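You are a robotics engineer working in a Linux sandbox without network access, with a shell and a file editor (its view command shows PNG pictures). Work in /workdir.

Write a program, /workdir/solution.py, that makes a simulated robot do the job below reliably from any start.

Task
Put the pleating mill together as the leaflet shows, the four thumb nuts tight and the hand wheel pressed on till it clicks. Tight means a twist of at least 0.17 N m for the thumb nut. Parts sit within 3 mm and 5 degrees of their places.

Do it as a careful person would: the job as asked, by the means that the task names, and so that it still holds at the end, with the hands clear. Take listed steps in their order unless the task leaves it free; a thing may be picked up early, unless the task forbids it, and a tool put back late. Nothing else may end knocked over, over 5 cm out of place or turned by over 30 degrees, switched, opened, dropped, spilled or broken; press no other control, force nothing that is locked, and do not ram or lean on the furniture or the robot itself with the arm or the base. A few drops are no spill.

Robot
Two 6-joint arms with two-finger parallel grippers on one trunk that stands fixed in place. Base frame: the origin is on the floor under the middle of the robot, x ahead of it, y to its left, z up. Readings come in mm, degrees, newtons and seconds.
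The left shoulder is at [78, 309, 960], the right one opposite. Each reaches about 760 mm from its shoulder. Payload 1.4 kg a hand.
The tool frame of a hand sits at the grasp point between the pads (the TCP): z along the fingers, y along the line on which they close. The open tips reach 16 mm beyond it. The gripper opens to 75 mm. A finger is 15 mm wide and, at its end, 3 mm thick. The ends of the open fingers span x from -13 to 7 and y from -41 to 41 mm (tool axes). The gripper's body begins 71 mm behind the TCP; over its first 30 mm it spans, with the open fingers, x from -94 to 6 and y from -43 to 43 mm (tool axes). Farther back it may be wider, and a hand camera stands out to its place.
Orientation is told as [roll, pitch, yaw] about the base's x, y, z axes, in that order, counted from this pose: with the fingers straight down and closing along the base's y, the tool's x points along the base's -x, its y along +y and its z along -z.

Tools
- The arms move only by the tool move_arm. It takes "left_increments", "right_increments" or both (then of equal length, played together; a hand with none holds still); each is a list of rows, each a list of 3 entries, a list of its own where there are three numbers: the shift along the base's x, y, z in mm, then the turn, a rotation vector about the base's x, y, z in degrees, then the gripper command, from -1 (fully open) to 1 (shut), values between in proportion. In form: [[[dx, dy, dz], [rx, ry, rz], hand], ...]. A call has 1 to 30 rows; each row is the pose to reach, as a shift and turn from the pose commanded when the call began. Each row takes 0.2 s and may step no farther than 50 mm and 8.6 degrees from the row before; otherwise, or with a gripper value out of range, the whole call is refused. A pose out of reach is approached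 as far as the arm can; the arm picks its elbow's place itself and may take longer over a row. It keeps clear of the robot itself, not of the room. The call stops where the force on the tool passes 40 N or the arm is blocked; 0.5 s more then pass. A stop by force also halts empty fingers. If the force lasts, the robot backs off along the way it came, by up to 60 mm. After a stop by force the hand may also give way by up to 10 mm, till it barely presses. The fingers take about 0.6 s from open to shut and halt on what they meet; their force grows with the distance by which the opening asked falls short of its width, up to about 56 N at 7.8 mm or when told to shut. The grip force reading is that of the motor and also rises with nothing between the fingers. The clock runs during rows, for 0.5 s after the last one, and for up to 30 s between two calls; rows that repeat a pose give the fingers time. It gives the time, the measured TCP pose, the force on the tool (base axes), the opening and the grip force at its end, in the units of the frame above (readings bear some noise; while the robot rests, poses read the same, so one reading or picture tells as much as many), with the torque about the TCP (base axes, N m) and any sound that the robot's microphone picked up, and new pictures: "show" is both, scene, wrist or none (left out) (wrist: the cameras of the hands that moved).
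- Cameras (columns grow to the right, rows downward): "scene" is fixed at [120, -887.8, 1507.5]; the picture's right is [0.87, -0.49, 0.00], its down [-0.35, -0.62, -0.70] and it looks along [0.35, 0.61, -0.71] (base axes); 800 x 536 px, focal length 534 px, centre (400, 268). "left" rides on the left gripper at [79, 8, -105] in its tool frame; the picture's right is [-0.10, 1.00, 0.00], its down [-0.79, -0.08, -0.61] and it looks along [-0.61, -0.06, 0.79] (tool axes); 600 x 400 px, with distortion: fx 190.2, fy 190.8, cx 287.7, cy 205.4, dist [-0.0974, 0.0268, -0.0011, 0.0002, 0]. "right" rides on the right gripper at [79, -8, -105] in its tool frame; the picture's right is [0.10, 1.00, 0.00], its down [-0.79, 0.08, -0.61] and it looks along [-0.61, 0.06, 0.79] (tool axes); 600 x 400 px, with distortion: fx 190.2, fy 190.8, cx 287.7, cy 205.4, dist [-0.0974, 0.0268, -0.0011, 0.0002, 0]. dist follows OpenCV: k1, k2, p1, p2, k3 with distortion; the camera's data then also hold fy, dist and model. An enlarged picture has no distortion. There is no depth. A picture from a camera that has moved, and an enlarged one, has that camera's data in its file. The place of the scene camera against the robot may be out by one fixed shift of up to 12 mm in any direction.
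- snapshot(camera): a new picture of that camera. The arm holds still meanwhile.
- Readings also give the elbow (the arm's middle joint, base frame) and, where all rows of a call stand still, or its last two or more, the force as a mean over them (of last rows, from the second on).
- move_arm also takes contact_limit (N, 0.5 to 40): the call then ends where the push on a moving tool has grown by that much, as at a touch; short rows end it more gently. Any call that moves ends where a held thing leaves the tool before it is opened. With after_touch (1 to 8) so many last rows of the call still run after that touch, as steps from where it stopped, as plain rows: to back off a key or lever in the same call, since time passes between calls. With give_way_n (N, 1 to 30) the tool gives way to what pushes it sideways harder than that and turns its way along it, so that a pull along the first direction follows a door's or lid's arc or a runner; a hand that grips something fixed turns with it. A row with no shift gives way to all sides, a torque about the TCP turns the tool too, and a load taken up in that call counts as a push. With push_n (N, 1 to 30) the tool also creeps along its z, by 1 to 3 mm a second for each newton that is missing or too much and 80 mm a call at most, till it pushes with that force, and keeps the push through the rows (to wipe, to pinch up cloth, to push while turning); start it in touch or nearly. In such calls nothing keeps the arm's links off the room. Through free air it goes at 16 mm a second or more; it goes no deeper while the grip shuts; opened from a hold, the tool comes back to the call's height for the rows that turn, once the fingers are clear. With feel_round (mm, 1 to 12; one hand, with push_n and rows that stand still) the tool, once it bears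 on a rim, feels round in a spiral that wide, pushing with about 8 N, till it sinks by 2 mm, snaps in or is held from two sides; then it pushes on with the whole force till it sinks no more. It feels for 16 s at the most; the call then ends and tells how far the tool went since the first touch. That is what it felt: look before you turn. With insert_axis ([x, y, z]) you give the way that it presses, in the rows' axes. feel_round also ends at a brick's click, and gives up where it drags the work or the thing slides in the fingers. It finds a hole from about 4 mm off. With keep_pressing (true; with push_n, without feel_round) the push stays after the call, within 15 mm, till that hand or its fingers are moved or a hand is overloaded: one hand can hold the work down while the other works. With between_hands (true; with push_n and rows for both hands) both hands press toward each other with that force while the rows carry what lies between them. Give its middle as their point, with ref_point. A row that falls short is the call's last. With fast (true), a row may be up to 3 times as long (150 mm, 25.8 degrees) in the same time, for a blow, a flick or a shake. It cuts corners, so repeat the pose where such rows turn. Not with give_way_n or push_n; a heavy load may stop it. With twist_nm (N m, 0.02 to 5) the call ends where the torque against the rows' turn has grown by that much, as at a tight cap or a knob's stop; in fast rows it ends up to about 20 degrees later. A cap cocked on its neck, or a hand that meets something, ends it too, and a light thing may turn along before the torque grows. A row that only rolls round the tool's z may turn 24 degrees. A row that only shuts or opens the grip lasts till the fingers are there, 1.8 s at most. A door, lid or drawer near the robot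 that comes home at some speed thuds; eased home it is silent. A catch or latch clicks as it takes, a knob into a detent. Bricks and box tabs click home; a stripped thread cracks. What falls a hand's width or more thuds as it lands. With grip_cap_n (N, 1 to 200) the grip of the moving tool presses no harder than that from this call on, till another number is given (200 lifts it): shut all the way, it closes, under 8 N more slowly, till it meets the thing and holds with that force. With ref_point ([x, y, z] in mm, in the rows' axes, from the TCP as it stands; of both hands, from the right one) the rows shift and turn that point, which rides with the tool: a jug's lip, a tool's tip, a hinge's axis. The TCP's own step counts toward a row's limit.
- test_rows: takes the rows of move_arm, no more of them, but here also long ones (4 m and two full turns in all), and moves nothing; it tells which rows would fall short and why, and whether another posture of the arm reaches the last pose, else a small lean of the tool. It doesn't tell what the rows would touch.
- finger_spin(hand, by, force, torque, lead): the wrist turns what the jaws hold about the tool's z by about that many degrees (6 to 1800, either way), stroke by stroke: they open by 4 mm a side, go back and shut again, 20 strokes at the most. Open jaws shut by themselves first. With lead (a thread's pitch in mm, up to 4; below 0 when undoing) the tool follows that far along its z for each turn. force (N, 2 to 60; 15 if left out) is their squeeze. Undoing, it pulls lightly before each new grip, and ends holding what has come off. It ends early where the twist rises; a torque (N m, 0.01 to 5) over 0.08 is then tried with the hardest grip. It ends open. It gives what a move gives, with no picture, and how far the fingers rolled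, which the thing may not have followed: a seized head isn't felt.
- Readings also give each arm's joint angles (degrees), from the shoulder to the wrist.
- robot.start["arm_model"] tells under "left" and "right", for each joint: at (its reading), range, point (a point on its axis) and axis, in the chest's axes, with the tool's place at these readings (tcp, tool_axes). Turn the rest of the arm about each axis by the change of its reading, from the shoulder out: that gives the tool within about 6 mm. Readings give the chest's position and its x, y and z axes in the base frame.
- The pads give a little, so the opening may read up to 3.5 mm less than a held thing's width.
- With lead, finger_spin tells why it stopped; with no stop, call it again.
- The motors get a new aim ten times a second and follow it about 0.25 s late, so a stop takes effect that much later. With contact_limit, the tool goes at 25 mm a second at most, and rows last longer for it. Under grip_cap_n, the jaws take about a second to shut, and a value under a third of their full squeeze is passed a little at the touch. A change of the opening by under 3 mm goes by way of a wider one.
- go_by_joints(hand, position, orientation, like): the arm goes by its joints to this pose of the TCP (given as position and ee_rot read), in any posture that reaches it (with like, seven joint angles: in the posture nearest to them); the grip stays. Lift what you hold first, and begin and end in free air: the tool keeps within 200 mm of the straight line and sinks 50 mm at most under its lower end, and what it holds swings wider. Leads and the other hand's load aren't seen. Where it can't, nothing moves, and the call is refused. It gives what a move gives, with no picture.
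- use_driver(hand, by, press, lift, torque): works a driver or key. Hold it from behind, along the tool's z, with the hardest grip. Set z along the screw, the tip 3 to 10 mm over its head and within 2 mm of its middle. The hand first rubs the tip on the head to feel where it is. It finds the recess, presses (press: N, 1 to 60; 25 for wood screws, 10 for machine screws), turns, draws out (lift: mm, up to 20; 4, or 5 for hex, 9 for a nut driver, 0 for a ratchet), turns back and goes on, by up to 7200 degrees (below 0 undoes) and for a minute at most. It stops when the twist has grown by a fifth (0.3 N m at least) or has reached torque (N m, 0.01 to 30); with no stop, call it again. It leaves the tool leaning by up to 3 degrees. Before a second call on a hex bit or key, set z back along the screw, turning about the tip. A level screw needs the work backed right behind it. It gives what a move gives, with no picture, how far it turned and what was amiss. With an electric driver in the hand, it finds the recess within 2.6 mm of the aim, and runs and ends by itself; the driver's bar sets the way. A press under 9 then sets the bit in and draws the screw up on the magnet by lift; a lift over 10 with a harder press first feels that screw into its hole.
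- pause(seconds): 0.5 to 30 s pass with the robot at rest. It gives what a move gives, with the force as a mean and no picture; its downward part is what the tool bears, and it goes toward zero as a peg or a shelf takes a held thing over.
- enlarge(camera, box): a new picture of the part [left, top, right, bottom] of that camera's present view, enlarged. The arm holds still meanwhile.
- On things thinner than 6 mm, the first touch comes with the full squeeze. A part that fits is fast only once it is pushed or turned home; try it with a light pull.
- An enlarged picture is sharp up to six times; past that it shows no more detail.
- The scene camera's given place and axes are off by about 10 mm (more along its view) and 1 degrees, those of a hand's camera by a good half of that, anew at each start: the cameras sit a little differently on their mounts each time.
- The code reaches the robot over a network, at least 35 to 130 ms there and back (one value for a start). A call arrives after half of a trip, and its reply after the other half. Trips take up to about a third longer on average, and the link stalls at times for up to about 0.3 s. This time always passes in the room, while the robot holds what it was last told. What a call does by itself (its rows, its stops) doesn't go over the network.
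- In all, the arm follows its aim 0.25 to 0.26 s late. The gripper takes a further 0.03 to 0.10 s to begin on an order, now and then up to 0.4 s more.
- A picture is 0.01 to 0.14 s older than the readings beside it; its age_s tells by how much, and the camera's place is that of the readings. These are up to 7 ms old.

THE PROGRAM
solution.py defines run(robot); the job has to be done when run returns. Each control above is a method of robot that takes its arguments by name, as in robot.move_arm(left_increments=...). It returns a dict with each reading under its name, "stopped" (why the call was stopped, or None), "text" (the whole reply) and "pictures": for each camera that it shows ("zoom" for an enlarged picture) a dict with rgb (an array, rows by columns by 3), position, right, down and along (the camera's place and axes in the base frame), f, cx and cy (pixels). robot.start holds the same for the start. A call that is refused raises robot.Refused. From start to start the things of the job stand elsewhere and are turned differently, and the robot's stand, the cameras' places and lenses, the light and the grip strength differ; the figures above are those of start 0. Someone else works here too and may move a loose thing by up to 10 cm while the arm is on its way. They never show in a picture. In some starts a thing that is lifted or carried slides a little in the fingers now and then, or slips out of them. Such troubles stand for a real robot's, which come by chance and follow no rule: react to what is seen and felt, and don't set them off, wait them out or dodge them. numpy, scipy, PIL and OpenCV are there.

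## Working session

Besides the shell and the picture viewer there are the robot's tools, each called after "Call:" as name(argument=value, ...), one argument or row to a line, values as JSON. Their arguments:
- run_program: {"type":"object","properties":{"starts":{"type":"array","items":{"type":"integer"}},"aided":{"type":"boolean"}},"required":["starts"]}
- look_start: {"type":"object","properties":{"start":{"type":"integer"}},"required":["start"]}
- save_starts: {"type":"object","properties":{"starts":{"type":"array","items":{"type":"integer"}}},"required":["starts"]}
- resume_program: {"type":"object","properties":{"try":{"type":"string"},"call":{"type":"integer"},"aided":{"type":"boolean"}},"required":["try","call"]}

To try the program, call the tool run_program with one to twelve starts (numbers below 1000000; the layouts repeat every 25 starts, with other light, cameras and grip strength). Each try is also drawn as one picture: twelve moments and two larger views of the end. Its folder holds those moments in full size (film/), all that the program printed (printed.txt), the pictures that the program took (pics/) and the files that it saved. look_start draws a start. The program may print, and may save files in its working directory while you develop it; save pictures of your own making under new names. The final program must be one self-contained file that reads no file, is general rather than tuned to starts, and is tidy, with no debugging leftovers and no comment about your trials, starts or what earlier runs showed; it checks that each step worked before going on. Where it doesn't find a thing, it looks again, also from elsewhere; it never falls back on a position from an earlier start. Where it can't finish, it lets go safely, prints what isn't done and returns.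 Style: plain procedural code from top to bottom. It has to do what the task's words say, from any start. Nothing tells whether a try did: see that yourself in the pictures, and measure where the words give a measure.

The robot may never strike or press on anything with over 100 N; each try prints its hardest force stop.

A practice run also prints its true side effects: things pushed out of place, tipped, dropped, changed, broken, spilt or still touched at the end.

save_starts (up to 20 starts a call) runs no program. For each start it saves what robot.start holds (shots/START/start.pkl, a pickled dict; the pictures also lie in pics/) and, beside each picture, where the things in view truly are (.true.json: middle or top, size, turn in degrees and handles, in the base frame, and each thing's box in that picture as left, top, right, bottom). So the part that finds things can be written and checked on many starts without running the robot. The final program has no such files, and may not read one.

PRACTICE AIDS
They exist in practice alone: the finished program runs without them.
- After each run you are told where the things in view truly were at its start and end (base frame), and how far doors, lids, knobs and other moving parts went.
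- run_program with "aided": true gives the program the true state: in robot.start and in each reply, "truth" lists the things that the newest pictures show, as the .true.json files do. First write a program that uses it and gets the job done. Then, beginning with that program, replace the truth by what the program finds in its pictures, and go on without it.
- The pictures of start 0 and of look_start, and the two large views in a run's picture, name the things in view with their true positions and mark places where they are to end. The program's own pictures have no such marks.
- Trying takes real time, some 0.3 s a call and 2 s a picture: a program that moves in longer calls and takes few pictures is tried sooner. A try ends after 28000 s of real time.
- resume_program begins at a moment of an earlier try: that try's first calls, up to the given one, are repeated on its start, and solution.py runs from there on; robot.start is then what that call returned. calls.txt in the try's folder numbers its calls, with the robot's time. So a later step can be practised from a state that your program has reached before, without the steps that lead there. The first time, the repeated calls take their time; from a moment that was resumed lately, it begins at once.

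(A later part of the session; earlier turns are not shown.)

```bash
cd /workdir; wc -l src/*.py; for s in 16 18; do echo ==== $s; grep -v ' down \| mill \| held ' runs/038_start$s/say.txt | tail -45 | cut -c1-190; done
```

```text
    84 src/a_math.py
   219 src/b_arms.py
    72 src/c_shapes.py
   179 src/d_vision.py
   190 src/e_parts.py
   200 src/f_calibration.py
   216 src/g_finding.py
   441 src/h_planning.py
   471 src/i_handling.py
   141 src/j_fastening.py
   128 src/z_run.py
  2341 total
==== 16
1471 c888 v288 turned 1.20 215.75 [-0.38, -0.26, 0.05] 51.00 22.50
1476 c890 v288 ready [-0.53 -0.65  1.56 -0.14  0.36  0.2 ]
1478 c893 v288 !! move_arm stopped in row 18 (left hand): the torque grew by the amount asked; the commanded pose is now the measured one None
1484 c893 v288 STOPPED stopped in row 18 (left hand): the torque grew by the amount asked; the commanded pose is now the measured one
1484 c893 v288 turned 0.45 124.62 [-0.01, 0.15, -0.05] 50.90 22.50
1489 c898 v290 SITS thumb nut [-0.06  0.05 -0.16 -0.11 -0.04  0.  ] 0.24 89
1489 c898 v290 ready [ 1.29 -0.11 -2.01  0.02 -0.77 -0.15]
1492 c901 v290 !! move_arm stopped in row 6 (left hand): the torque grew by the amount asked; the commanded pose is now the measured one None
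1494 c901 v290 STOPPED stopped in row 6 (left hand): the torque grew by the amount asked; the commanded pose is now the measured one
1494 c901 v290 turned -0.16 10.10 [-0.09, 0.1, -0.03] 49.80 21.60
1496 c902 v290 opened [ 0.3  -0.    0.08]
1499 c906 v292 SITS thumb nut [-0.07  0.05 -0.14 -0.05 -0.02  0.  ] 0.27 85
1499 c906 v292 MARK thumb nut
1499 c906 v292 PUSH thumb nut right [-41.01 -50.43   0.  ] [ 768.73 -201.84  737.45] 52.00 0.99 -1.07
1517 c910 v293 recheck thumb nut [ 1.97 -6.   -1.65 -0.02  0.01  0.  ] 0.47 [0.47 1.   1.  ]
1531 c915 v293 pushed [-0.62 -0.89 -4.55]
1534 c917 v293 forget thumb nut [ 714.91 -284.91  718.4 ]
1540 c920 v294 candidate thumb nut [ 756.41 -257.21  720.01] 0.60
1540 c921 v295 confirm thumb nut [ 756.22 -257.67  720.11] (0, 0, 1) 0.00 0.40 [0.32 1.   1.  ]
1540 c921 v295 PUSH thumb nut right [-1.22e+19 -1.38e+19  0.00e+00] [ 765.86 -233.33  737.41] 52.00 9.07 -3913145347599834624.00
1557 c922 v295 STOPPED out of reach
1558 c923 v295 PUSH thumb nut right [-1.22e+19 -1.38e+19  0.00e+00] [ 765.86 -233.33  737.41] 52.00 9.07 -3913145347599834624.00
1567 c924 v295 STOPPED out of reach
1569 c925 v295 PUSH thumb nut right [-1.22e+19 -1.38e+19  0.00e+00] [ 765.86 -233.33  737.41] 52.00 9.07 -3913145347599834624.00
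1578 c926 v295 STOPPED out of reach
1579 c927 v295 PUSH thumb nut right [-1.22e+19 -1.38e+19  0.00e+00] [ 765.86 -233.33  737.41] 52.00 9.07 -3913145347599834624.00
1588 c928 v295 STOPPED out of reach
1589 c929 v295 PUSH thumb nut right [-1.22e+19 -1.38e+19  0.00e+00] [ 765.86 -233.33  737.41] 52.00 9.07 -3913145347599834624.00
1597 c930 v295 STOPPED out of reach
1598 c931 v295 PUSH thumb nut right [-1.22e+19 -1.38e+19  0.00e+00] [ 765.86 -233.33  737.41] 52.00 9.07 -3913145347599834624.00
1607 c932 v295 STOPPED out of reach
1609 c933 v295 PUSH thumb nut right [-1.22e+19 -1.38e+19  0.00e+00] [ 765.86 -233.33  737.41] 52.00 9.07 -3913145347599834624.00
1618 c934 v295 STOPPED out of reach
1619 c935 v295 PUSH thumb nut right [-1.22e+19 -1.38e+19  0.00e+00] [ 765.86 -233.33  737.41] 52.00 9.07 -3913145347599834624.00
1626 c936 v295 STOPPED out of reach
1628 c937 v295 PUSH thumb nut right [-1.22e+19 -1.38e+19  0.00e+00] [ 765.86 -233.33  737.41] 52.00 9.07 -3913145347599834624.00
1636 c938 v295 STOPPED out of reach
1637 c939 v295 PUSH thumb nut right [-1.22e+19 -1.38e+19  0.00e+00] [ 765.86 -233.33  737.41] 52.00 9.07 -3913145347599834624.00
1645 c940 v295 STOPPED out of reach
1647 c941 v295 PUSH thumb nut right [-1.22e+19 -1.38e+19  0.00e+00] [ 765.86 -233.33  737.41] 52.00 9.07 -3913145347599834624.00
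1655 c942 v295 STOPPED out of reach
1657 c943 v295 PUSH thumb nut right [-1.22e+19 -1.38e+19  0.00e+00] [ 765.86 -233.33  737.41] 52.00 9.07 -3913145347599834624.00
1664 c944 v295 STOPPED out of reach
1665 c945 v295 PUSH thumb nut right [-1.22e+19 -1.38e+19  0.00e+00] [ 765.86 -233.33  737.41] 52.00 9.07 -3913145347599834624.00
1673 c946 v295 STOPPED out of reach
==== 18
1502 c946 v306 ready [-0.23 -0.86 -2.73  0.16  0.27 -0.69]
1504 c949 v306 !! move_arm stopped in row 3 (left hand): the torque grew by the amount asked; the commanded pose is now the measured one None
1506 c949 v306 STOPPED stopped in row 3 (left hand): the torque grew by the amount asked; the commanded pose is now the measured one
1506 c949 v306 turned -1.07 0.44 [0.24, 0.27, 0.0] 50.40 22.00
1507 c950 v306 opened [ 0.7  -0.11  1.09]
1510 c954 v308 SITS thumb nut [-0.06  0.01 -0.99 -0.01  0.02 -0.  ] 0.36 82
1510 c954 v308 MARK thumb nut
1510 c954 v308 PLAN thumb nut right True 15.70 23.20 [-7.28  0.   19.76] [(array([ 672.73, -226.48,  739.71]), 40, 22), (array([482.09, -30.42, 845.16]), 40, 44)] [43.2 31.2]
1521 c958 v309 recheck thumb nut [-2.01 -0.08  0.7  -0.    0.    0.  ] 0.56 [0.56 1.   1.  ]
1524 c960 v310 recheck thumb nut [ 6.1  -1.69 -3.24  0.02  0.05  0.  ] 0.32 [0.32 1.   0.99]
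1524 c960 v310 PLAN thumb nut right True 18.27 23.20 [ 7.28  0.   22.26] [(array([ 677.28, -230.76,  739.67]), 40, 15), (array([482.09, -30.42, 847.66]), 40, 43)] [43.2 31.2]
1528 c963 v311 recheck thumb nut [ 2.31  0.29 -0.04 -0.01  0.02 -0.  ] 0.48 [0.49 1.   0.99]
1533 c966 v312 recheck thumb nut [-1.15 -0.48 -0.05 -0.01  0.   -0.  ] 0.34 [0.34 1.   0.98]
1539 c969 v312 at grasp [ 1.25 -0.56 -0.45 -0.26  0.22  0.14] [-3.5, 0.0, 1.6]
1540 c970 v312 shut 22.70 52.90
1542 c971 v312 lifted [-2.26 -0.38 23.52]
1551 c979 v317 line up [-1.89  0.58 -2.39  0.09  0.16  0.37] 2.03
1556 c981 v317 lower -4.50 [-0.58 -0.72  0.61 -0.06  0.   -0.27] [-1.8, -0.3, 2.0]
1556 c983 v319 ON [ 0.03 -1.3   0.55 -0.96 -0.18 -0.25] [0.27]
1562 c985 v319 stroke 78.00
1568 c990 v321 SITS thumb nut [-0.18 -0.09  5.95  0.07 -0.12  0.  ] 0.31 93
1568 c990 v321 ready [-5.5  -6.76 -9.38  1.99 -1.14 -1.47]
1574 c997 v323 SITS thumb nut [-0.27 -0.1   5.73 -0.01 -0.23  0.  ] 0.43 94
1574 c997 v323 ready [-7.14 10.76 -8.29 -1.31 -0.55  1.82]
1574 c998 v323 !! move_arm stopped in row 2 (right hand): the force on the tool passed its limit at 40 N (the readings are from after the stop); the commanded pose is now the measured one No
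1577 c998 v323 STOPPED stopped in row 2 (right hand): the force on the tool passed its limit at 40 N (the readings are from after the stop); the commanded pose is now the measured one
1585 c1000 v323 turned 5.73 157.16 [0.53, -0.1, 0.1] 52.60 23.00
1590 c1002 v323 ready [ 1.55  3.72  3.87 -2.54 -0.88  1.85]
1595 c1009 v325 SITS thumb nut [-0.16 -0.11  5.3   0.01 -0.02  0.  ] 0.33 90
1595 c1009 v325 ready [ -8.26 -15.5   -6.55   2.82  -0.26  -2.57]
1602 c1016 v327 SITS thumb nut [-0.11 -0.08  5.31 -0.05  0.03  0.  ] 0.32 88
1602 c1016 v327 ready [ -7.   -17.    -5.37   2.81  -0.85  -2.58]
1608 c1023 v329 SITS thumb nut [-0.26 -0.11  5.5   0.02 -0.15  0.  ] 0.33 86
1608 c1023 v329 ready [ -6.68 -16.56  -4.84   3.32  -1.06  -1.98]
1613 c1027 v329 STOPPED out of reach
1614 c1030 v331 SITS thumb nut [-0.18 -0.09  5.49 -0.02 -0.09  0.  ] 0.33 86
1614 c1030 v331 ready [ -6.91 -16.88  -4.72   3.44  -0.96  -2.43]
1618 c1034 v331 STOPPED out of reach
1619 c1037 v333 SITS thumb nut [-0.13 -0.08  5.52 -0.1   0.01 -0.  ] 0.34 86
1619 c1037 v333 ready [ -7.07 -16.86  -4.72   3.88  -0.96  -2.96]
1619 c1038 v333 !! move_arm stopped in row 2 (right hand): the arm was blocked (hand on something outside); the commanded pose is now the measured one None
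1622 c1038 v333 STOPPED stopped in row 2 (right hand): the arm was blocked (hand on something outside); the commanded pose is now the measured one
1626 c1044 v335 SITS thumb nut [-0.05 -0.03  5.88  0.03 -0.03 -0.  ] 0.16 89
1628 c1045 v335 opened [-0.1  0.   0. ]
1632 c1049 v337 SITS thumb nut [-0.3  -0.1   5.15  0.06 -0.18  0.  ] 0.38 93
```

```bash
cd /workdir; cat src/z_run.py; cat src/h_planning.py
```

```text
# ---------------------------------------------------------------- the job

STEPS = ([('cheek', (0, y, 0)) for y in (43, -43)] + [('steel roller', (0, 0, 24)), ('brass roller', (0, 0, 49.8)), ('feed block', (-44, 0, 0))]
         + [('side guide', (-44, y, 36)) for y in (23, -23)] + [('tray', (47.4, 0, 0))] + [('pressure bar', (0, y, 58)) for y in (43, -43)]
         + [('spring', (x, y, 70)) for x, y in POSTS] + [('top plate', (0, 0, 90))] + [('thumb nut', (x, y, 94.4)) for x, y in POSTS]
         + [('hand wheel', (0, -66, 23.7))])
MILL_SURVEY = [(420, -110, 15), (450, -200, 20), (420, -20, 20), (470, -110, 25), (380, -160, 8), (450, -300, 20)]


def look_at_fingers(hand):
    lens = arms[hand]['lens']
    return enlarged(hand, np.array([-0.62, -0.29, 0.62, 0.54]) * lens['f'] + [lens['cx'], lens['cy']] * 2)


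def find_mill():
    """Looks for the base from one place after another, and takes the first good sight of it as the start of the calibration."""
    for x, y, tilt in MILL_SURVEY:
        move('right', [pose([x, y, 990], tool_turn(8, tilt))], opening=FULL_OPENING)
        wait(0.5)
        view = look_wide('right')
        T, share = find_base(view, red_places(view), span(42, 6))
        say('base', share, T is not None and (T[:3, 3], turn_of(T)))  # dev
        if share > 0.45 and abs(T[2, 3] - BASE_TOP) < 30 and lean_of(T) < 12:
            job['mill'] = pose([T[0, 3], T[1, 3], BASE_TOP], rz(yaw_of(T)))
            note_sighting(view, T)
            return True
    return False


def get_ready():
    """Finds how the cameras sit, where the mill stands, how the arms err and where the parts lie. Gives what was not found."""
    job.update(sightings=[], things=[])
    for hand, T in (('left', pose([330, 400, 960], tool_turn(10, 5))), ('right', pose([420, -110, 990], tool_turn(8, 15)))):
        views = [look_at_fingers(hand)]
        move(hand, [T], opening=22)
        error, share = fit_camera_mount(views + [look_at_fingers(hand)])
        say('mount', hand, error, share)  # dev
        arms[hand]['mount error'] = arms[hand]['errors'][10:16] = error
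    if not find_mill() or not calibrate_arm('right', 5):
        return ['base']
    park('right')
    if not calibrate_arm('left', 5):
        return ['base']
    arms['left']['parked'] = False
    job['things'] = [{'kind': 'base', 'T': job['mill'], 'state': 'fixed'}]
    say('mill', job['mill'][:3, 3], yaw_of(job['mill']), arms['right']['errors'], arms['left']['errors'], job['misses'].std(0))  # dev
    survey(False)
    survey(True)
    job['table'] = table_map()
    return missing_kinds()


def find_again():
    """Looks for parts that are not where they were; what stood on the rack may have gone with it."""
    if any(kind in ON_RACK for kind in missing_kinds()):
        job['things'] = [thing for thing in job['things'] if thing['kind'] != 'rack']
    survey(True, job.pop('last seen'))


def mount(plan, seat):
    """Puts the part that was picked up by this plan into its seat."""
    hand, thing, back = plan['hand'], plan['thing'], inv(plan['same'])
    thing.update(seat=seat, place=plan['place'], opening=plan['openings'][1], grip=thing['grip'] @ back, planned=thing['planned'] @ back)
    if thing['kind'] == 'thumb nut':
        return put_nut_on(hand, seat, plan['same'] @ plan['grasp'])
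    if thing['kind'] == 'hand wheel':
        return press_wheel_on(hand, seat)
    return seat_tray(hand, plan['place']) if thing['kind'] == 'tray' else insert(hand, plan['place'])


def do_step(kind, seat):
    """Gets one part into its seat, by way of other places where need be, and anew after each mishap."""
    placed = len(things_of(kind, 'placed'))
    for attempt in range(14):
        if 'last seen' in job:
            find_again()
        if not things_of(kind, 'loose') or len(things_of(kind, 'placed')) > placed:
            return False
        plan = plan_step(kind, seat)
        if plan is None or plan['cost'] > 30 + attempt:
            if rake(kind):
                continue
        if plan is None:
            return False
        hand, thing = plan['hand'], plan['thing']
        say('PLAN', kind, hand, 'place' in plan, plan['cost'], plan['width'], plan['grasp'][:3, 3], [(T[:3, 3], round(tilt_of(T)), round(room_to_move(hand, T))) for T in plan['tools']], np.array(plan['openings']))  # dev
        if not pick(plan):
            thing['shunned'] = thing.get('shunned', []) + [plan['tools'][0]]
            if len(thing['shunned']) > 3 and thing['state'] == 'loose':
                forget(thing)
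        elif 'place' not in plan:
            put_down(hand, plan['tools'][1] @ inv(plan['grasp']), plan['openings'][1])
        elif mount(plan, seat):
            return True
        if arms[hand]['held'] is not None:
            say('ASIDE')  # dev
            set_aside(hand)
    return False


def assemble():
    """Goes through the leaflet's steps in their order, and stops at one that fails."""
    while job['done'] < len(STEPS):
        kind, p = STEPS[job['done']]
        mark(kind)  # dev
        if job['done'] >= STOP: return  # dev
        if not do_step(kind, pose(p)):
            return
        job['done'] += 1


def run(robot):
    start_arms(robot)
    job['done'] = 0
    try:
        missing = get_ready()
        if missing:
            print('Not found:', ', '.join(missing))
        if 'base' not in missing:
            assemble()
            for hand in HANDS:
                park(hand)
    except robot.Refused as refusal:
        print('A call was refused:', refusal)
    if job['done'] < len(STEPS):
        print('Not done:', ', '.join(kind for kind, _ in STEPS[job['done']:]))
    else:
        print('The mill is put together: the nuts are tight and the wheel has clicked on.')
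# ---------------------------------------------------------------- keeping clear of things

MAP_CORNER, MAP_SIZE = np.array([120, -850]), np.array([760, 1450])
MARGINS = (1.5, 3, 5, 8, 12)
CRUISE = TABLE + 72
ROBOT_STAND = box_corners([100, -430, 0], [160, 430, 862])


def surface_points(hulls, gap):
    points = []
    for corners in hulls:
        for a, b, c in corners[ConvexHull(corners).simplices]:
            n = int(3 * max(norm(b - a), norm(c - a), norm(c - b)) / gap) + 1
            shares = grid(np.arange(n + 1), np.arange(n + 1)) / n
            points.append(a + shares[shares.sum(1) < 1.001] @ [b - a, c - a])
    points = np.vstack([np.vstack(hulls)] + points)
    return points[np.unique(np.floor(points / gap), axis=0, return_index=True)[1]]


def hand_points(hand, opening):
    """Points all over the hand in the tool's frame; the fourth number picks the margin that each one needs."""
    if 'skin' not in arms[hand]:
        hulls = FINGERS[1]['hulls']
        finger = np.vstack([hulls[0], surface_points(hulls[:1], 4), surface_points(hulls[1:], 7)])
        palm = np.vstack([PALMS[hand]['corners'], surface_points(PALMS[hand]['hulls'], 9)])
        arms[hand]['skin'] = np.c_[finger, finger[:, 2] < -22], palm[palm[:, 2] > -140]
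    finger, palm = arms[hand]['skin']
    finger = finger + [0, opening / 2, 0, 0]
    return np.vstack([finger, finger * [1, -1, 1, 1], np.c_[palm, np.full(len(palm), 2)]])


def load_points(hand):
    """The same for the hand as it is now, with what it holds."""
    points, held = hand_points(hand, opening_of(hand)), arms[hand]['held']
    if held is not None:
        part = apply(held['grip'], surface_points(SHAPES[held['kind']]['hulls'], 6))
        points = np.vstack([points, np.c_[part, np.zeros(len(part))]])
    return points


def height_maps(things):
    """For each margin, how high a point has to be over each place to keep that far from the things."""
    ground = np.zeros(MAP_SIZE, np.float32)
    hulls = [ROBOT_STAND] + [apply(T, corners) for shape, T in solids(things) for corners in shape['hulls']]
    for points in sorted(hulls, key=lambda points: points[:, 2].max()):
        cells = np.round((points[:, :2] - MAP_CORNER)[:, ::-1] * 8).astype(np.int32)
        cv2.fillConvexPoly(ground, cv2.convexHull(cells), float(points[:, 2].max()), shift=3)
    discs = [cv2.getStructuringElement(cv2.MORPH_ELLIPSE, (2 * int(margin) + 1,) * 2) for margin in MARGINS]
    return np.array([cv2.dilate(ground, disc) + margin for disc, margin in zip(discs, MARGINS)])


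def table_map():
    """Where the table is sure to be: amid the things that stand on it."""
    table, points = np.zeros(MAP_SIZE, np.uint8), np.vstack([corners_of(thing) for thing in job['things']])
    cv2.fillConvexPoly(table, cv2.convexHull(np.int32(points[:, :2] - MAP_CORNER)[:, ::-1].copy()), 1)
    return cv2.dilate(table, np.ones((17, 17)))


def headroom(poses, points, maps, levels=(0,), floor=TABLE + 2.4):
    """For each level of margins and each pose, how far the points could sink; below 0 they are too near to something."""
    poses, rooms = np.float32(poses).reshape(-1, 4, 4), []
    xyz, classes = np.float32(np.c_[points[:, :3], np.ones(len(points))].T), points[:, 3].astype(np.int32)
    for first in range(0, max(len(poses), 1), 300):
        x, y, z = (poses[first:first + 300, axis] @ xyz for axis in range(3))
        cells = (np.clip(x - MAP_CORNER[0] + 0.5, 0, MAP_SIZE[0] - 1).astype(np.int32) * MAP_SIZE[1]
                 + np.clip(y - MAP_CORNER[1] + 0.5, 0, MAP_SIZE[1] - 1).astype(np.int32))
        over_floor = (z - floor - 1.5 * classes).min(1)
        rooms.append([np.minimum((z - maps.ravel()[cells + np.minimum(classes + level, 4) * MAP_SIZE.prod()]).min(1), over_floor)
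                      for level in levels])
    return np.concatenate(rooms, 1)


def raised(hand, T, height):
    """The pose T that much higher, tilted outward if the arm would not reach it otherwise."""
    wanted, angle = min(room_to_move(hand, T), 12), np.radians(bearing(hand, T[:3, 3]))
    poses = np.array([pose(T[:3, 3] + [0, 0, height], turn([tilt * np.sin(angle), -tilt * np.cos(angle), 0]) @ T[:3, :3])
                      for tilt in range(20)])
    return poses[np.argmax(np.minimum(room_to_move(hand, poses), wanted))]


def swing(hand, A, B):
    """Rows from A to B along which each joint turns evenly."""
    a, b = joints_for(hand, A)[0], joints_for(hand, B)[0]
    way = [chain(hand, a + (b - a) * share)[0] for share in np.linspace(0, 1, 13)]
    count = int(12 * np.max(np.divide([distance(*pair) for pair in zip(way[:-1], way[1:])], [44, 7.8]))) + 1
    return [chain(hand, a + (b - a) * share)[0] for share in eased(count, 4 if count > 2 else 2)]


def travel(hand, goal, opening=None):
    """Goes up, over everything and down to the goal; the other arm gets out of the way first."""
    other = HANDS[hand == 'right']
    if not arms[other].get('parked', True):
        park(other)
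    arms[hand].update(parked=False, told=None)
    start, maps = tool_pose(hand), height_maps(others_than())
    opening = arms[hand]['opening'] if opening is None else opening
    points = np.vstack([load_points(hand), hand_points(hand, opening)])
    floor = CRUISE if distance(start, goal)[0] > 70 else TABLE + 15
    lifts = np.maximum(-headroom([start, goal], points, maps, (3,), floor)[0], 0)
    for _ in range(12):
        A, B = raised(hand, start, lifts[0]), raised(hand, goal, lifts[1])
        over = swing(hand, A, B)
        rooms = headroom(over, points, maps, (3,), floor - 12)[0]
        if rooms.min() > -1:
            break
        share = (rooms.argmin() + 0.5) / len(over)
        lifts += (3 - rooms.min()) * np.minimum(2 * np.array([1 - share, share]), 1)
    up = straight(start, A) if lifts[0] > 1 else []
    down = straight(B, goal) if lifts[1] > 1 else []
    return follow(hand, up + over + down, [arms[hand]['opening']] * len(up) + [opening] * len(over + down))


def park(hand):
    travel(hand, pose([330, 400 * SIDE[hand], 960], tool_turn(10 * SIDE[hand], 5)))
    arms[hand]['parked'] = True


# ---------------------------------------------------------------- choosing grasps
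# A part is gripped by one of its boxes: middle, half sizes, and the axes along which the fingers may close.
# A box without depth stands for the side of a cylinder.

GRIP_BOXES = {
    'cheek': [((x, 0, 29), (13.8, 9, 29), 'yz') for x in (-21.2, 21.2)] + [((x, 0, 52), (13.8, 9, 6), 'x') for x in (-21.2, 21.2)],
    'steel roller': [((0, 0, 0), (12.7, 30, 0), 'x')],
    'brass roller': [((0, 0, 0), (12.7, 30, 0), 'x')],
    'feed block': [((0, 0, 18), (27.8, 29, 18), 'xyz')],
    'side guide': [((0, 0, 8), (23, 6, 8), 'xyz')],
    'tray': [((0, 0, 11), (20.5, 27.5, 10.5), 'y'), ((0, 0, 11), (25, 23, 10.5), 'x'), ((23.7, 0, 11), (1.3, 21, 10.5), 'x')],
    'pressure bar': [((0, 0, 6), (35, 9, 6), 'xyz')],
    'spring': [((0, 0, 10), (0, 7.5, 10), 'y'), ((0, 0, 10), (5, 5, 10), 'z')],
    'top plate': [((0, 0, 14), (0, 7.5, 10), 'y')],
    'thumb nut': [((0, 0, 10.5), (0, 11.6, 5.5), 'y'), ((0, 0, 8), (5, 5, 8), 'z')],
    'hand wheel': [((0, 0, 0), (20.3, 9, 0), 'x'), ((0, 0, 0), (14, 9, 14), 'y')],
}
HALF_TURNS = [np.eye(4), pose(R=rz(180))]
ROLLS = [pose(R=ry(angle)) for angle in span(36, 6)]
SPINS = [pose(R=rz(angle)) for angle in range(0, 360, 10)]
SYMMETRIES = {'spring': SPINS, 'thumb nut': SPINS, 'steel roller': ROLLS, 'brass roller': [A @ B for A in HALF_TURNS for B in ROLLS],
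              'hand wheel': [pose(R=ry(angle)) for angle in range(0, 360, 6)]}
ENTRIES = {  # heights over its seat: where a part first meets the mill, where it may be let go, where it is safely guided
    'cheek': (102, 0, 20), 'steel roller': (39, 15, 20), 'brass roller': (16, 7.5, 11), 'feed block': (46, 5, 15), 'side guide': (10, 0, 5),
    'tray': (6, 0, 0), 'pressure bar': (44, 0, 15), 'spring': (32, 0, 22), 'top plate': (12, 0, 5), 'thumb nut': (8.3, 0, 0),
    'hand wheel': (11, 0, 0)}
GRASPS = {}


def penetrates(shape, points, depth=0.0):
    """For each set of points, whether one of them lies in the shape."""
    result = np.zeros(len(points), bool)
    low, high = shape['corners'].min(0) - 2, shape['corners'].max(0) + 2
    row, column = np.nonzero(np.all((points > low) & (points < high), -1))
    for planes in shape['solids']:
        result[row[(points[row, column] @ planes[:, :3].T + planes[:, 3]).max(1) < -depth]] = True
    return result


def box_grasps(middle, half, axis, up):
    """Tool poses that close on the box along this axis from above, and what speaks against each."""
    y = np.eye(3)[axis]
    frame = pose(middle, np.c_[np.cross(y, up), y, up])
    a, width, b = np.abs(frame[:3, :3].T @ half) * [1, 2, 1]
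    face = grid(np.linspace(-a, a, int(a) + 1), [0], np.linspace(-b, b, int(b * (1 if a else 2)) + 1))
    heights = np.arange(max(-b - 9, b - 26) + 1.5, b - 3, 2.5) if b or up[2] else [-7.5, -5, -3, -1.5]
    choices = grid(span(a + 3, 6 if a > 8 else 3), heights, span(48, 4), [0, 180])
    poses = np.array([pose([u, 0, w], tool_turn(0, tilt) @ rz(flip)) @ pose([0, 0, -16]) for u, w, tilt, flip in choices])
    x, _, z = np.einsum('nji,npj->inp', poses[:, :3, :3], face - poses[:, None, :3, 3])
    touch = (x > -7.5) & (x < 6) & (np.abs(z) < 16)
< truncated lines 296-320 >
... > -75))]
            for some in np.array_split(rows, len(rows) // 500 + 1):
                keep[some] = ~penetrates(shape, (poses[some, :3] @ points.T).transpose(0, 2, 1), -1.2)
        GRASPS[key] = poses[keep], widths[keep], costs[keep]
    return GRASPS[key]


def tilt_of(T):
    return np.degrees(np.arccos(np.clip(-T[..., 2, 2], -1, 1)))


def reach_costs(hand, poses, rise=0.0):
    """What speaks against each tool pose as far as the arm goes; with rise it has to move well there and that much higher."""
    room = room_to_move(hand, poses)
    if rise:
        room = np.minimum(room, room_to_move(hand, poses + pose([0, 0, rise]) - np.eye(4))) - 4
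    tilt = tilt_of(poses)
    cost = 0.025 * tilt + (0.01 if rise else 0.004) * np.maximum(tilt - 26, 0) ** 2 + 0.008 * np.maximum(26 - room, 0) ** 2
    return np.where((room >= 0) & (tilt < 56), cost + 1.5 * np.abs(poses[..., 2, 1]), np.inf)


def crowding_costs(hand, poses, widths, maps, gaps):
    """What speaks against each tool pose as far as the things around go, and the opening that suits there."""
    costs, openings = np.full(len(poses), np.inf), np.zeros(len(poses))
    for width in np.unique(widths):
        for gap, penalty in gaps:
            rows, opening = np.flatnonzero((widths == width) & (costs > penalty)), min(width + 2 * gap, FULL_OPENING)
            free = headroom(poses[rows], hand_points(hand, opening), maps, (0, 1, 2)) >= 0
            cost = penalty + np.array([np.inf, 3, 1, 0])[free.sum(0)]
            openings[rows] = np.where(cost < costs[rows], opening, openings[rows])
            costs[rows] = np.minimum(cost, costs[rows])
    return costs, openings


def best_grasp(hand, grasps, sites, limit=np.inf):
    """The cheapest grasp that works at every site. A site offers several part poses, each at a cost of its own.

    Gives the cost, the grasp, its width, and for each site the number of the pose, the tool's pose and its opening."""
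    poses, widths, costs = grasps
    tools = [site['tools'] if 'tools' in site else np.array(site['poses'])[:, None] @ poses for site in sites]
    tables = [reach_costs(hand, tool, site['rise']) + site['costs'] for tool, site in zip(tools, sites)]
    for T in sites[0].get('shunned', ()):
        tables[0] += 4 * (norm((tools[0] - T)[..., :3, 3]) + 50 * norm((tools[0] - T)[..., :3, 2]) < 16)
    openings = [np.full(table.shape, np.nan) for table in tables]
    while True:
        choices, totals = [table.argmin(0) for table in tables], costs + sum(table.min(0) for table in tables)
        order = np.argsort(totals)[:150]
        order = order[totals[order] < limit]
        if not len(order):
            return None
        k = order[0]
        if not any(np.isnan(opening[choice[k], k]) for opening, choice in zip(openings, choices)):
            return {'cost': totals[k], 'hand': hand, 'grasp': poses[k], 'width': widths[k], 'choices': [choice[k] for choice in choices],
                    'tools': [tool[choice[k], k] for tool, choice in zip(tools, choices)],
                    'openings': [opening[choice[k], k] for opening, choice in zip(openings, choices)]}
        for site, tool, table, opening, choice in zip(sites, tools, tables, openings, choices):
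            some = order[np.isnan(opening[choice[order], order]) & np.isfinite(sum(table.min(0)[order] for table in tables))]
            extra, opening[choice[some], some] = crowding_costs(hand, tool[choice[some], some], widths[some], site['maps'], site['gaps'])
            table[choice[some], some] += extra


def cheapest(plans):
    return min([plan for plan in plans if plan], key=lambda plan: plan['cost'], default=None)


def pick_site(thing):
    poses = [thing['T'] @ same for same in SYMMETRIES.get(thing['kind'], HALF_TURNS)]
    return {'poses': poses, 'costs': 0, 'rise': 0, 'maps': height_maps(others_than(thing)), 'gaps': ((10, 0), (5, 1)),
            'shunned': thing.get('shunned', [])}


def runs_back(good):
    """For each entry of a ring, how many good ones follow it backward without a gap, itself counted."""
    return np.cumprod([np.roll(good, k, 0) for k in range(len(good))], 0).sum(0)


def seat_site(hand, kind, seat):
    """The places in which a part may be let go: its seat, or above it for parts that find the last of the way by themselves.

    The tray is set down short of its place, front edge first. A nut is best put on so that a long clockwise stroke can follow,
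    and the wheel with the camera facing it."""
    entry, drop, _ = ENTRIES[kind]
    places = [(shifted(seat, [0, 0, height]), 0.3 * height) for height in np.arange(0, drop + 1, 2.5)]
    if kind == 'tray':
        places = [(seat @ pose([back - 25, 0, 0], ry(-pitch)) @ pose([25, 0, 0]), 0.02 * (pitch - 14) ** 2 + 0.1 * back)
                  for back in (6, 10) for pitch in range(11, 29, 3)]
    sames = SYMMETRIES.get(kind, HALF_TURNS)
    poses = np.array([job['mill'] @ place @ same for place, _ in places for same in sames])
    costs = np.repeat([cost for _, cost in places], len(sames))[:, None]
    if kind == 'thumb nut':
        strokes = runs_back(room_to_move(hand, poses[:, None] @ grasps_of(kind)[0]) > 8)
        costs = np.where(strokes > 4, 60 / np.maximum(strokes, 1) + 200 / np.maximum(strokes.max(0), 1) - 13, np.inf)
    if kind == 'hand wheel':
        costs = costs + 30 * (grasps_of(kind)[0][:, 1, 0] > -0.3) - 8
    return {'poses': poses, 'costs': costs, 'rise': entry + 10, 'maps': height_maps(others_than()), 'gaps': ((4, 0), (2.5, 0.7)),
            'parts': [(place, same) for place, _ in places for same in sames]}


def free_places(thing, hands):
    """Open places on the table that the hands reach with ease."""
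    radius = norm(SHAPES[thing['kind']]['corners'][:, :2]).max()
    room = cv2.distanceTransform(np.uint8(height_maps(others_than(thing))[0] < TABLE) & job['table'], cv2.DIST_L2, 5)
    places = grid(np.arange(315 + radius, 600, 8), np.arange(-560, 300, 8.0))
    room = room[tuple((places - MAP_CORNER).astype(int).T)] - radius
    far = np.max([norm(places - arm_axis(hand)[:2]) for hand in hands], 0)
    merit, chosen = np.where(room > min(10, room.max() - 1), np.minimum(room, 50) - 0.3 * np.maximum(np.abs(far - 420) - 50, 0), -np.inf), []
    while len(chosen) < 5 and np.isfinite(merit.max()):
        chosen.append(places[merit.argmax()])
        merit[norm(places - chosen[-1]) < 45] = -np.inf
    return chosen


def table_site(thing, hands, up):
    """Free places on which the part could lie with this axis up."""
    poses = [pose([x, y, TABLE], rz(yaw)) @ rest_pose(thing['kind'], up) for x, y in free_places(thing, hands) for yaw in range(0, 360, 15)]
    return dict(pick_site(thing), shunned=[], poses=np.reshape(poses, (-1, 4, 4)), gaps=((6, 0), (3, 1)))


def stage_site(thing, hand, then, up):
    """Places to put the part down, each at the cost of taking it up from there with the grasp of the plan then.

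    A part that lay with another axis up may be left leaning, and falls the rest of the way by itself."""
    site = table_site(thing, {hand, then['hand']}, then['up'])
    tools = site['poses'] @ then['grasp']
    crowding = crowding_costs(then['hand'], tools, np.full(len(tools), then['width']), site['maps'], pick_site(thing)['gaps'])[0]
    period = (KINDS[thing['kind']][2] or 15) // 15 if then['up'] == UPRIGHT else 24
    costs = (reach_costs(then['hand'], tools) + crowding).reshape(-1, 24 // period, period)
    costs = np.repeat(costs.min(1, keepdims=True), 24 // period, 1).ravel()
    poses, costs = site['poses'][np.isfinite(costs)], costs[np.isfinite(costs), None]
    if up != then['up']:
        rest, lean = rest_pose(thing['kind'], then['up']), pose(R=turn(20 * np.cross(up, then['up'])))
        lift = pose([0, 0, -apply(rest @ lean, SHAPES[thing['kind']]['corners'])[:, 2].min()])
        poses, costs = np.vstack([poses, lift @ poses @ lean]), np.vstack([costs, costs + 3])
    return dict(site, poses=poses, costs=costs)


def askew_site(thing, grasps):
    """Picks in which the pads meet the part at a slant and turn it their way as they close."""
    site = pick_site(thing)
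    tools = (np.array(site['poses'])[:, None] @ grasps[0])[:, None]
    slants = grid(span(45, 15) if KINDS[thing['kind']][2] else [0], span(20, 10))
    pads, level = tools[..., :3, 3] + 8 * tools[..., :3, 2], np.cross(tools[..., :3, 1], [0, 0, 1])
    turns = slants[:, 0, None, None] * np.array([0, 0, 1]) + slants[:, 1, None, None] * level
    R = Rotation.from_rotvec(turns.reshape(-1, 3), degrees=True).as_matrix().reshape(*turns.shape, 3) @ tools[..., :3, :3]
    tools = np.repeat(tools, len(slants), 1)
    tools[..., :3, :3], tools[..., :3, 3] = R, pads - 8 * R[..., 2]
    return dict(site, tools=tools.reshape(-1, *tools.shape[2:]), costs=np.tile(2 + np.abs(slants) @ [0.04, 0.12], len(tools))[:, None],
                maps=height_maps(others_than()), gaps=((11, 0), (18, 0.2), (28, 0.4), (6, 1)))


def grasps_between(kind, up, other_up):
    """The grasps that come from above in both ways of lying."""
    grasps = grasps_of(kind, up)
    return [column[grasps[0][:, :3, 2] @ other_up < -0.4] for column in grasps]


def relay_plan(hand, thing, then, limit, askew):
    """Brings the part to where the grasp of the plan then can take it."""
    up = up_of(thing['T'])
    grasps = grasps_between(thing['kind'], up, then['up'])
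    if norm(thing['T'][:2, 3] - arm_axis(hand)[:2]) > 740:
        return None
    if askew:
        grasps = [column[(grasps[0][:, :3, 2] @ up > -0.94) & (grasps[0][:, :3, 0] @ up < 0)] for column in grasps]
    if not len(grasps[0]):
        return None
    site = askew_site(thing, grasps) if askew else pick_site(thing)
    tools = site['tools'] if askew else np.array(site['poses'])[:, None] @ grasps[0]
    keep, stage = np.isfinite(reach_costs(hand, tools).min(0)), stage_site(thing, hand, then, up)
    if not keep.any() or not len(stage['poses']):
        return None
    return best_grasp(hand, [column[keep] for column in grasps], [dict(site, tools=tools[:, keep]), stage], limit)


def best_relay(things, then, best):
    """The plan best, or a cheaper one that brings one of the things to where the plan then can begin."""
    for askew, least in ((False, 5), (True, 10)):
        for thing in things:
            for hand in HANDS:
                extra = then['cost'] - 2 + 6 * thing.get('relays', 0)
                limit = (best['cost'] if best else np.inf) - extra
                plan = relay_plan(hand, thing, then, limit, askew) if limit > least else None
                if plan:
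                    best = dict(plan, cost=plan['cost'] + extra, thing=thing, askew=askew)
    return best


def righting_plans(thing, final):
    """For each side on which the part can lie, the best way to stand it upright from a good place."""
    for up in FALLEN.get(thing['kind'], ()):
        grasps = grasps_between(thing['kind'], up, UPRIGHT)
        sites = {hand: [table_site(thing, {hand}, up), stage_site(thing, hand, final, up)] for hand in HANDS}
        plan = cheapest(best_grasp(hand, grasps, sites[hand]) for hand in HANDS if len(sites[hand][1]['poses']))
        if plan:
            yield dict(plan, up=up)


def plan_step(kind, seat):
    """The best way to get a part of this kind toward its seat: straight there, or first to a better place on the table."""
    sites = {hand: seat_site(hand, kind, seat) for hand in HANDS}
    final = cheapest(best_grasp(hand, grasps_of(kind), [sites[hand]]) for hand in HANDS)
    if final is None:
        return None
    best, final['up'] = None, UPRIGHT
    things = sorted(things_of(kind, 'loose'), key=lambda thing: norm(thing['T'][:2, 3] - arm_axis(final['hand'])[:2]))
    for thing in things:
        for hand in HANDS if up_of(thing['T']) == UPRIGHT else ():
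            plan = best_grasp(hand, grasps_of(kind), [pick_site(thing), sites[hand]], best['cost'] if best else np.inf)
            if plan:
                place, same = sites[hand]['parts'][plan['choices'][1]]
                best = dict(plan, thing=thing, place=place, same=same)
    best = best_relay(things, final, best)
    fallen = [thing for thing in things if up_of(thing['T']) != UPRIGHT]
    for then in righting_plans(fallen[0], final) if fallen and not best else ():
        best = best_relay(fallen, then, best)
    return best


def push_plan(hand, thing, way, length, height):
    """The best way for the closed finger tips, at this height, to push a part that far along the way; or None."""
    middle, tips = corners_of(thing).mean(0), FINGERS[1]['hulls'][0] * [[[1, 1, 1]], [[1, -1, 1]]]
    skin = surface_points([apply(thing['T'], hull) for hull in SHAPES[thing['kind']]['hulls']], 4) - middle
    behind = np.max(-skin[np.abs(np.cross(skin, way)[:, 2]) < 9] @ way, initial=0)
    hands = np.array([pose(R=rz(bearing(hand, middle) + swing) @ ry(-tilt) @ rz(roll) @ DOWN) @ pose([0, 0, -16])
                      for swing, tilt, roll in grid(span(40, 20), np.arange(8, 56, 4), span(120, 15))])
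    hands[:, 2, 3] += height - (hands[:, 2, :3] @ tips.reshape(-1, 3).T + hands[:, 2, 3:]).min(1)
    starts = np.concatenate([hands + pose(np.r_[middle[:2], 0] - (behind + gap) * way) - np.eye(4) for gap in range(6, 40, 4)])
    path = np.array([starts + pose(share * (length + 8) * way) - np.eye(4) for share in np.linspace(0, 1, 5)])
    costs, points = reach_costs(hand, starts) + reach_costs(hand, path[-1]) / 2, hand_points(hand, 0)
    free = headroom(starts, points[points[:, 3] == 0], height_maps([thing]), (1,), 0)[0].reshape(-1, len(hands)) >= 0
    rows = np.flatnonzero((free & (np.cumsum(free, 0) == 1)).ravel() & np.isfinite(costs))
    rooms = headroom(path[:, rows], points, height_maps(others_than(thing)), (0, 1)).reshape(2, 5, -1).min(1)
    costs = costs[rows] + np.array([np.inf, 4, 0])[(rooms >= 0).sum(0)]
    if not np.isfinite(costs).any():
        return None
    return {'cost': costs.min(), 'hand': hand, 'thing': thing, 'tools': path[[0, -1], rows[costs.argmin()]], 'shift': length * way}


def rake_plans(hand, thing):
    """Ways to draw a part nearer with the finger tips, one for each direction that is free and keeps it on the table."""
    corners, maps = corners_of(thing), height_maps(others_than(thing))
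    skin = surface_points([apply(thing['T'], hull) for hull in SHAPES[thing['kind']]['hulls']], 4)
    for course in span(75, 15):
        way = rz(bearing(hand, corners.mean(0)) + course) @ [-1, 0, 0]
        free = headroom([pose(length * way) for length in range(5, 75, 5)], np.c_[skin, np.ones(len(skin))], maps, floor=0)[0] >= 0
        cells = (corners.mean(0) + np.arange(25, 95, 5)[:, None] * way)[:, :2] - MAP_CORNER
        length = 5 * np.cumprod(free & job['table'][tuple(cells.astype(int).T)]).sum() - 5
        plan = push_plan(hand, thing, way, length, corners[:, 2].min() + 4.5) if length > 15 else None
        if plan:
            yield dict(plan, cost=plan['cost'] - 0.3 * length * np.cos(np.radians(course)))
```

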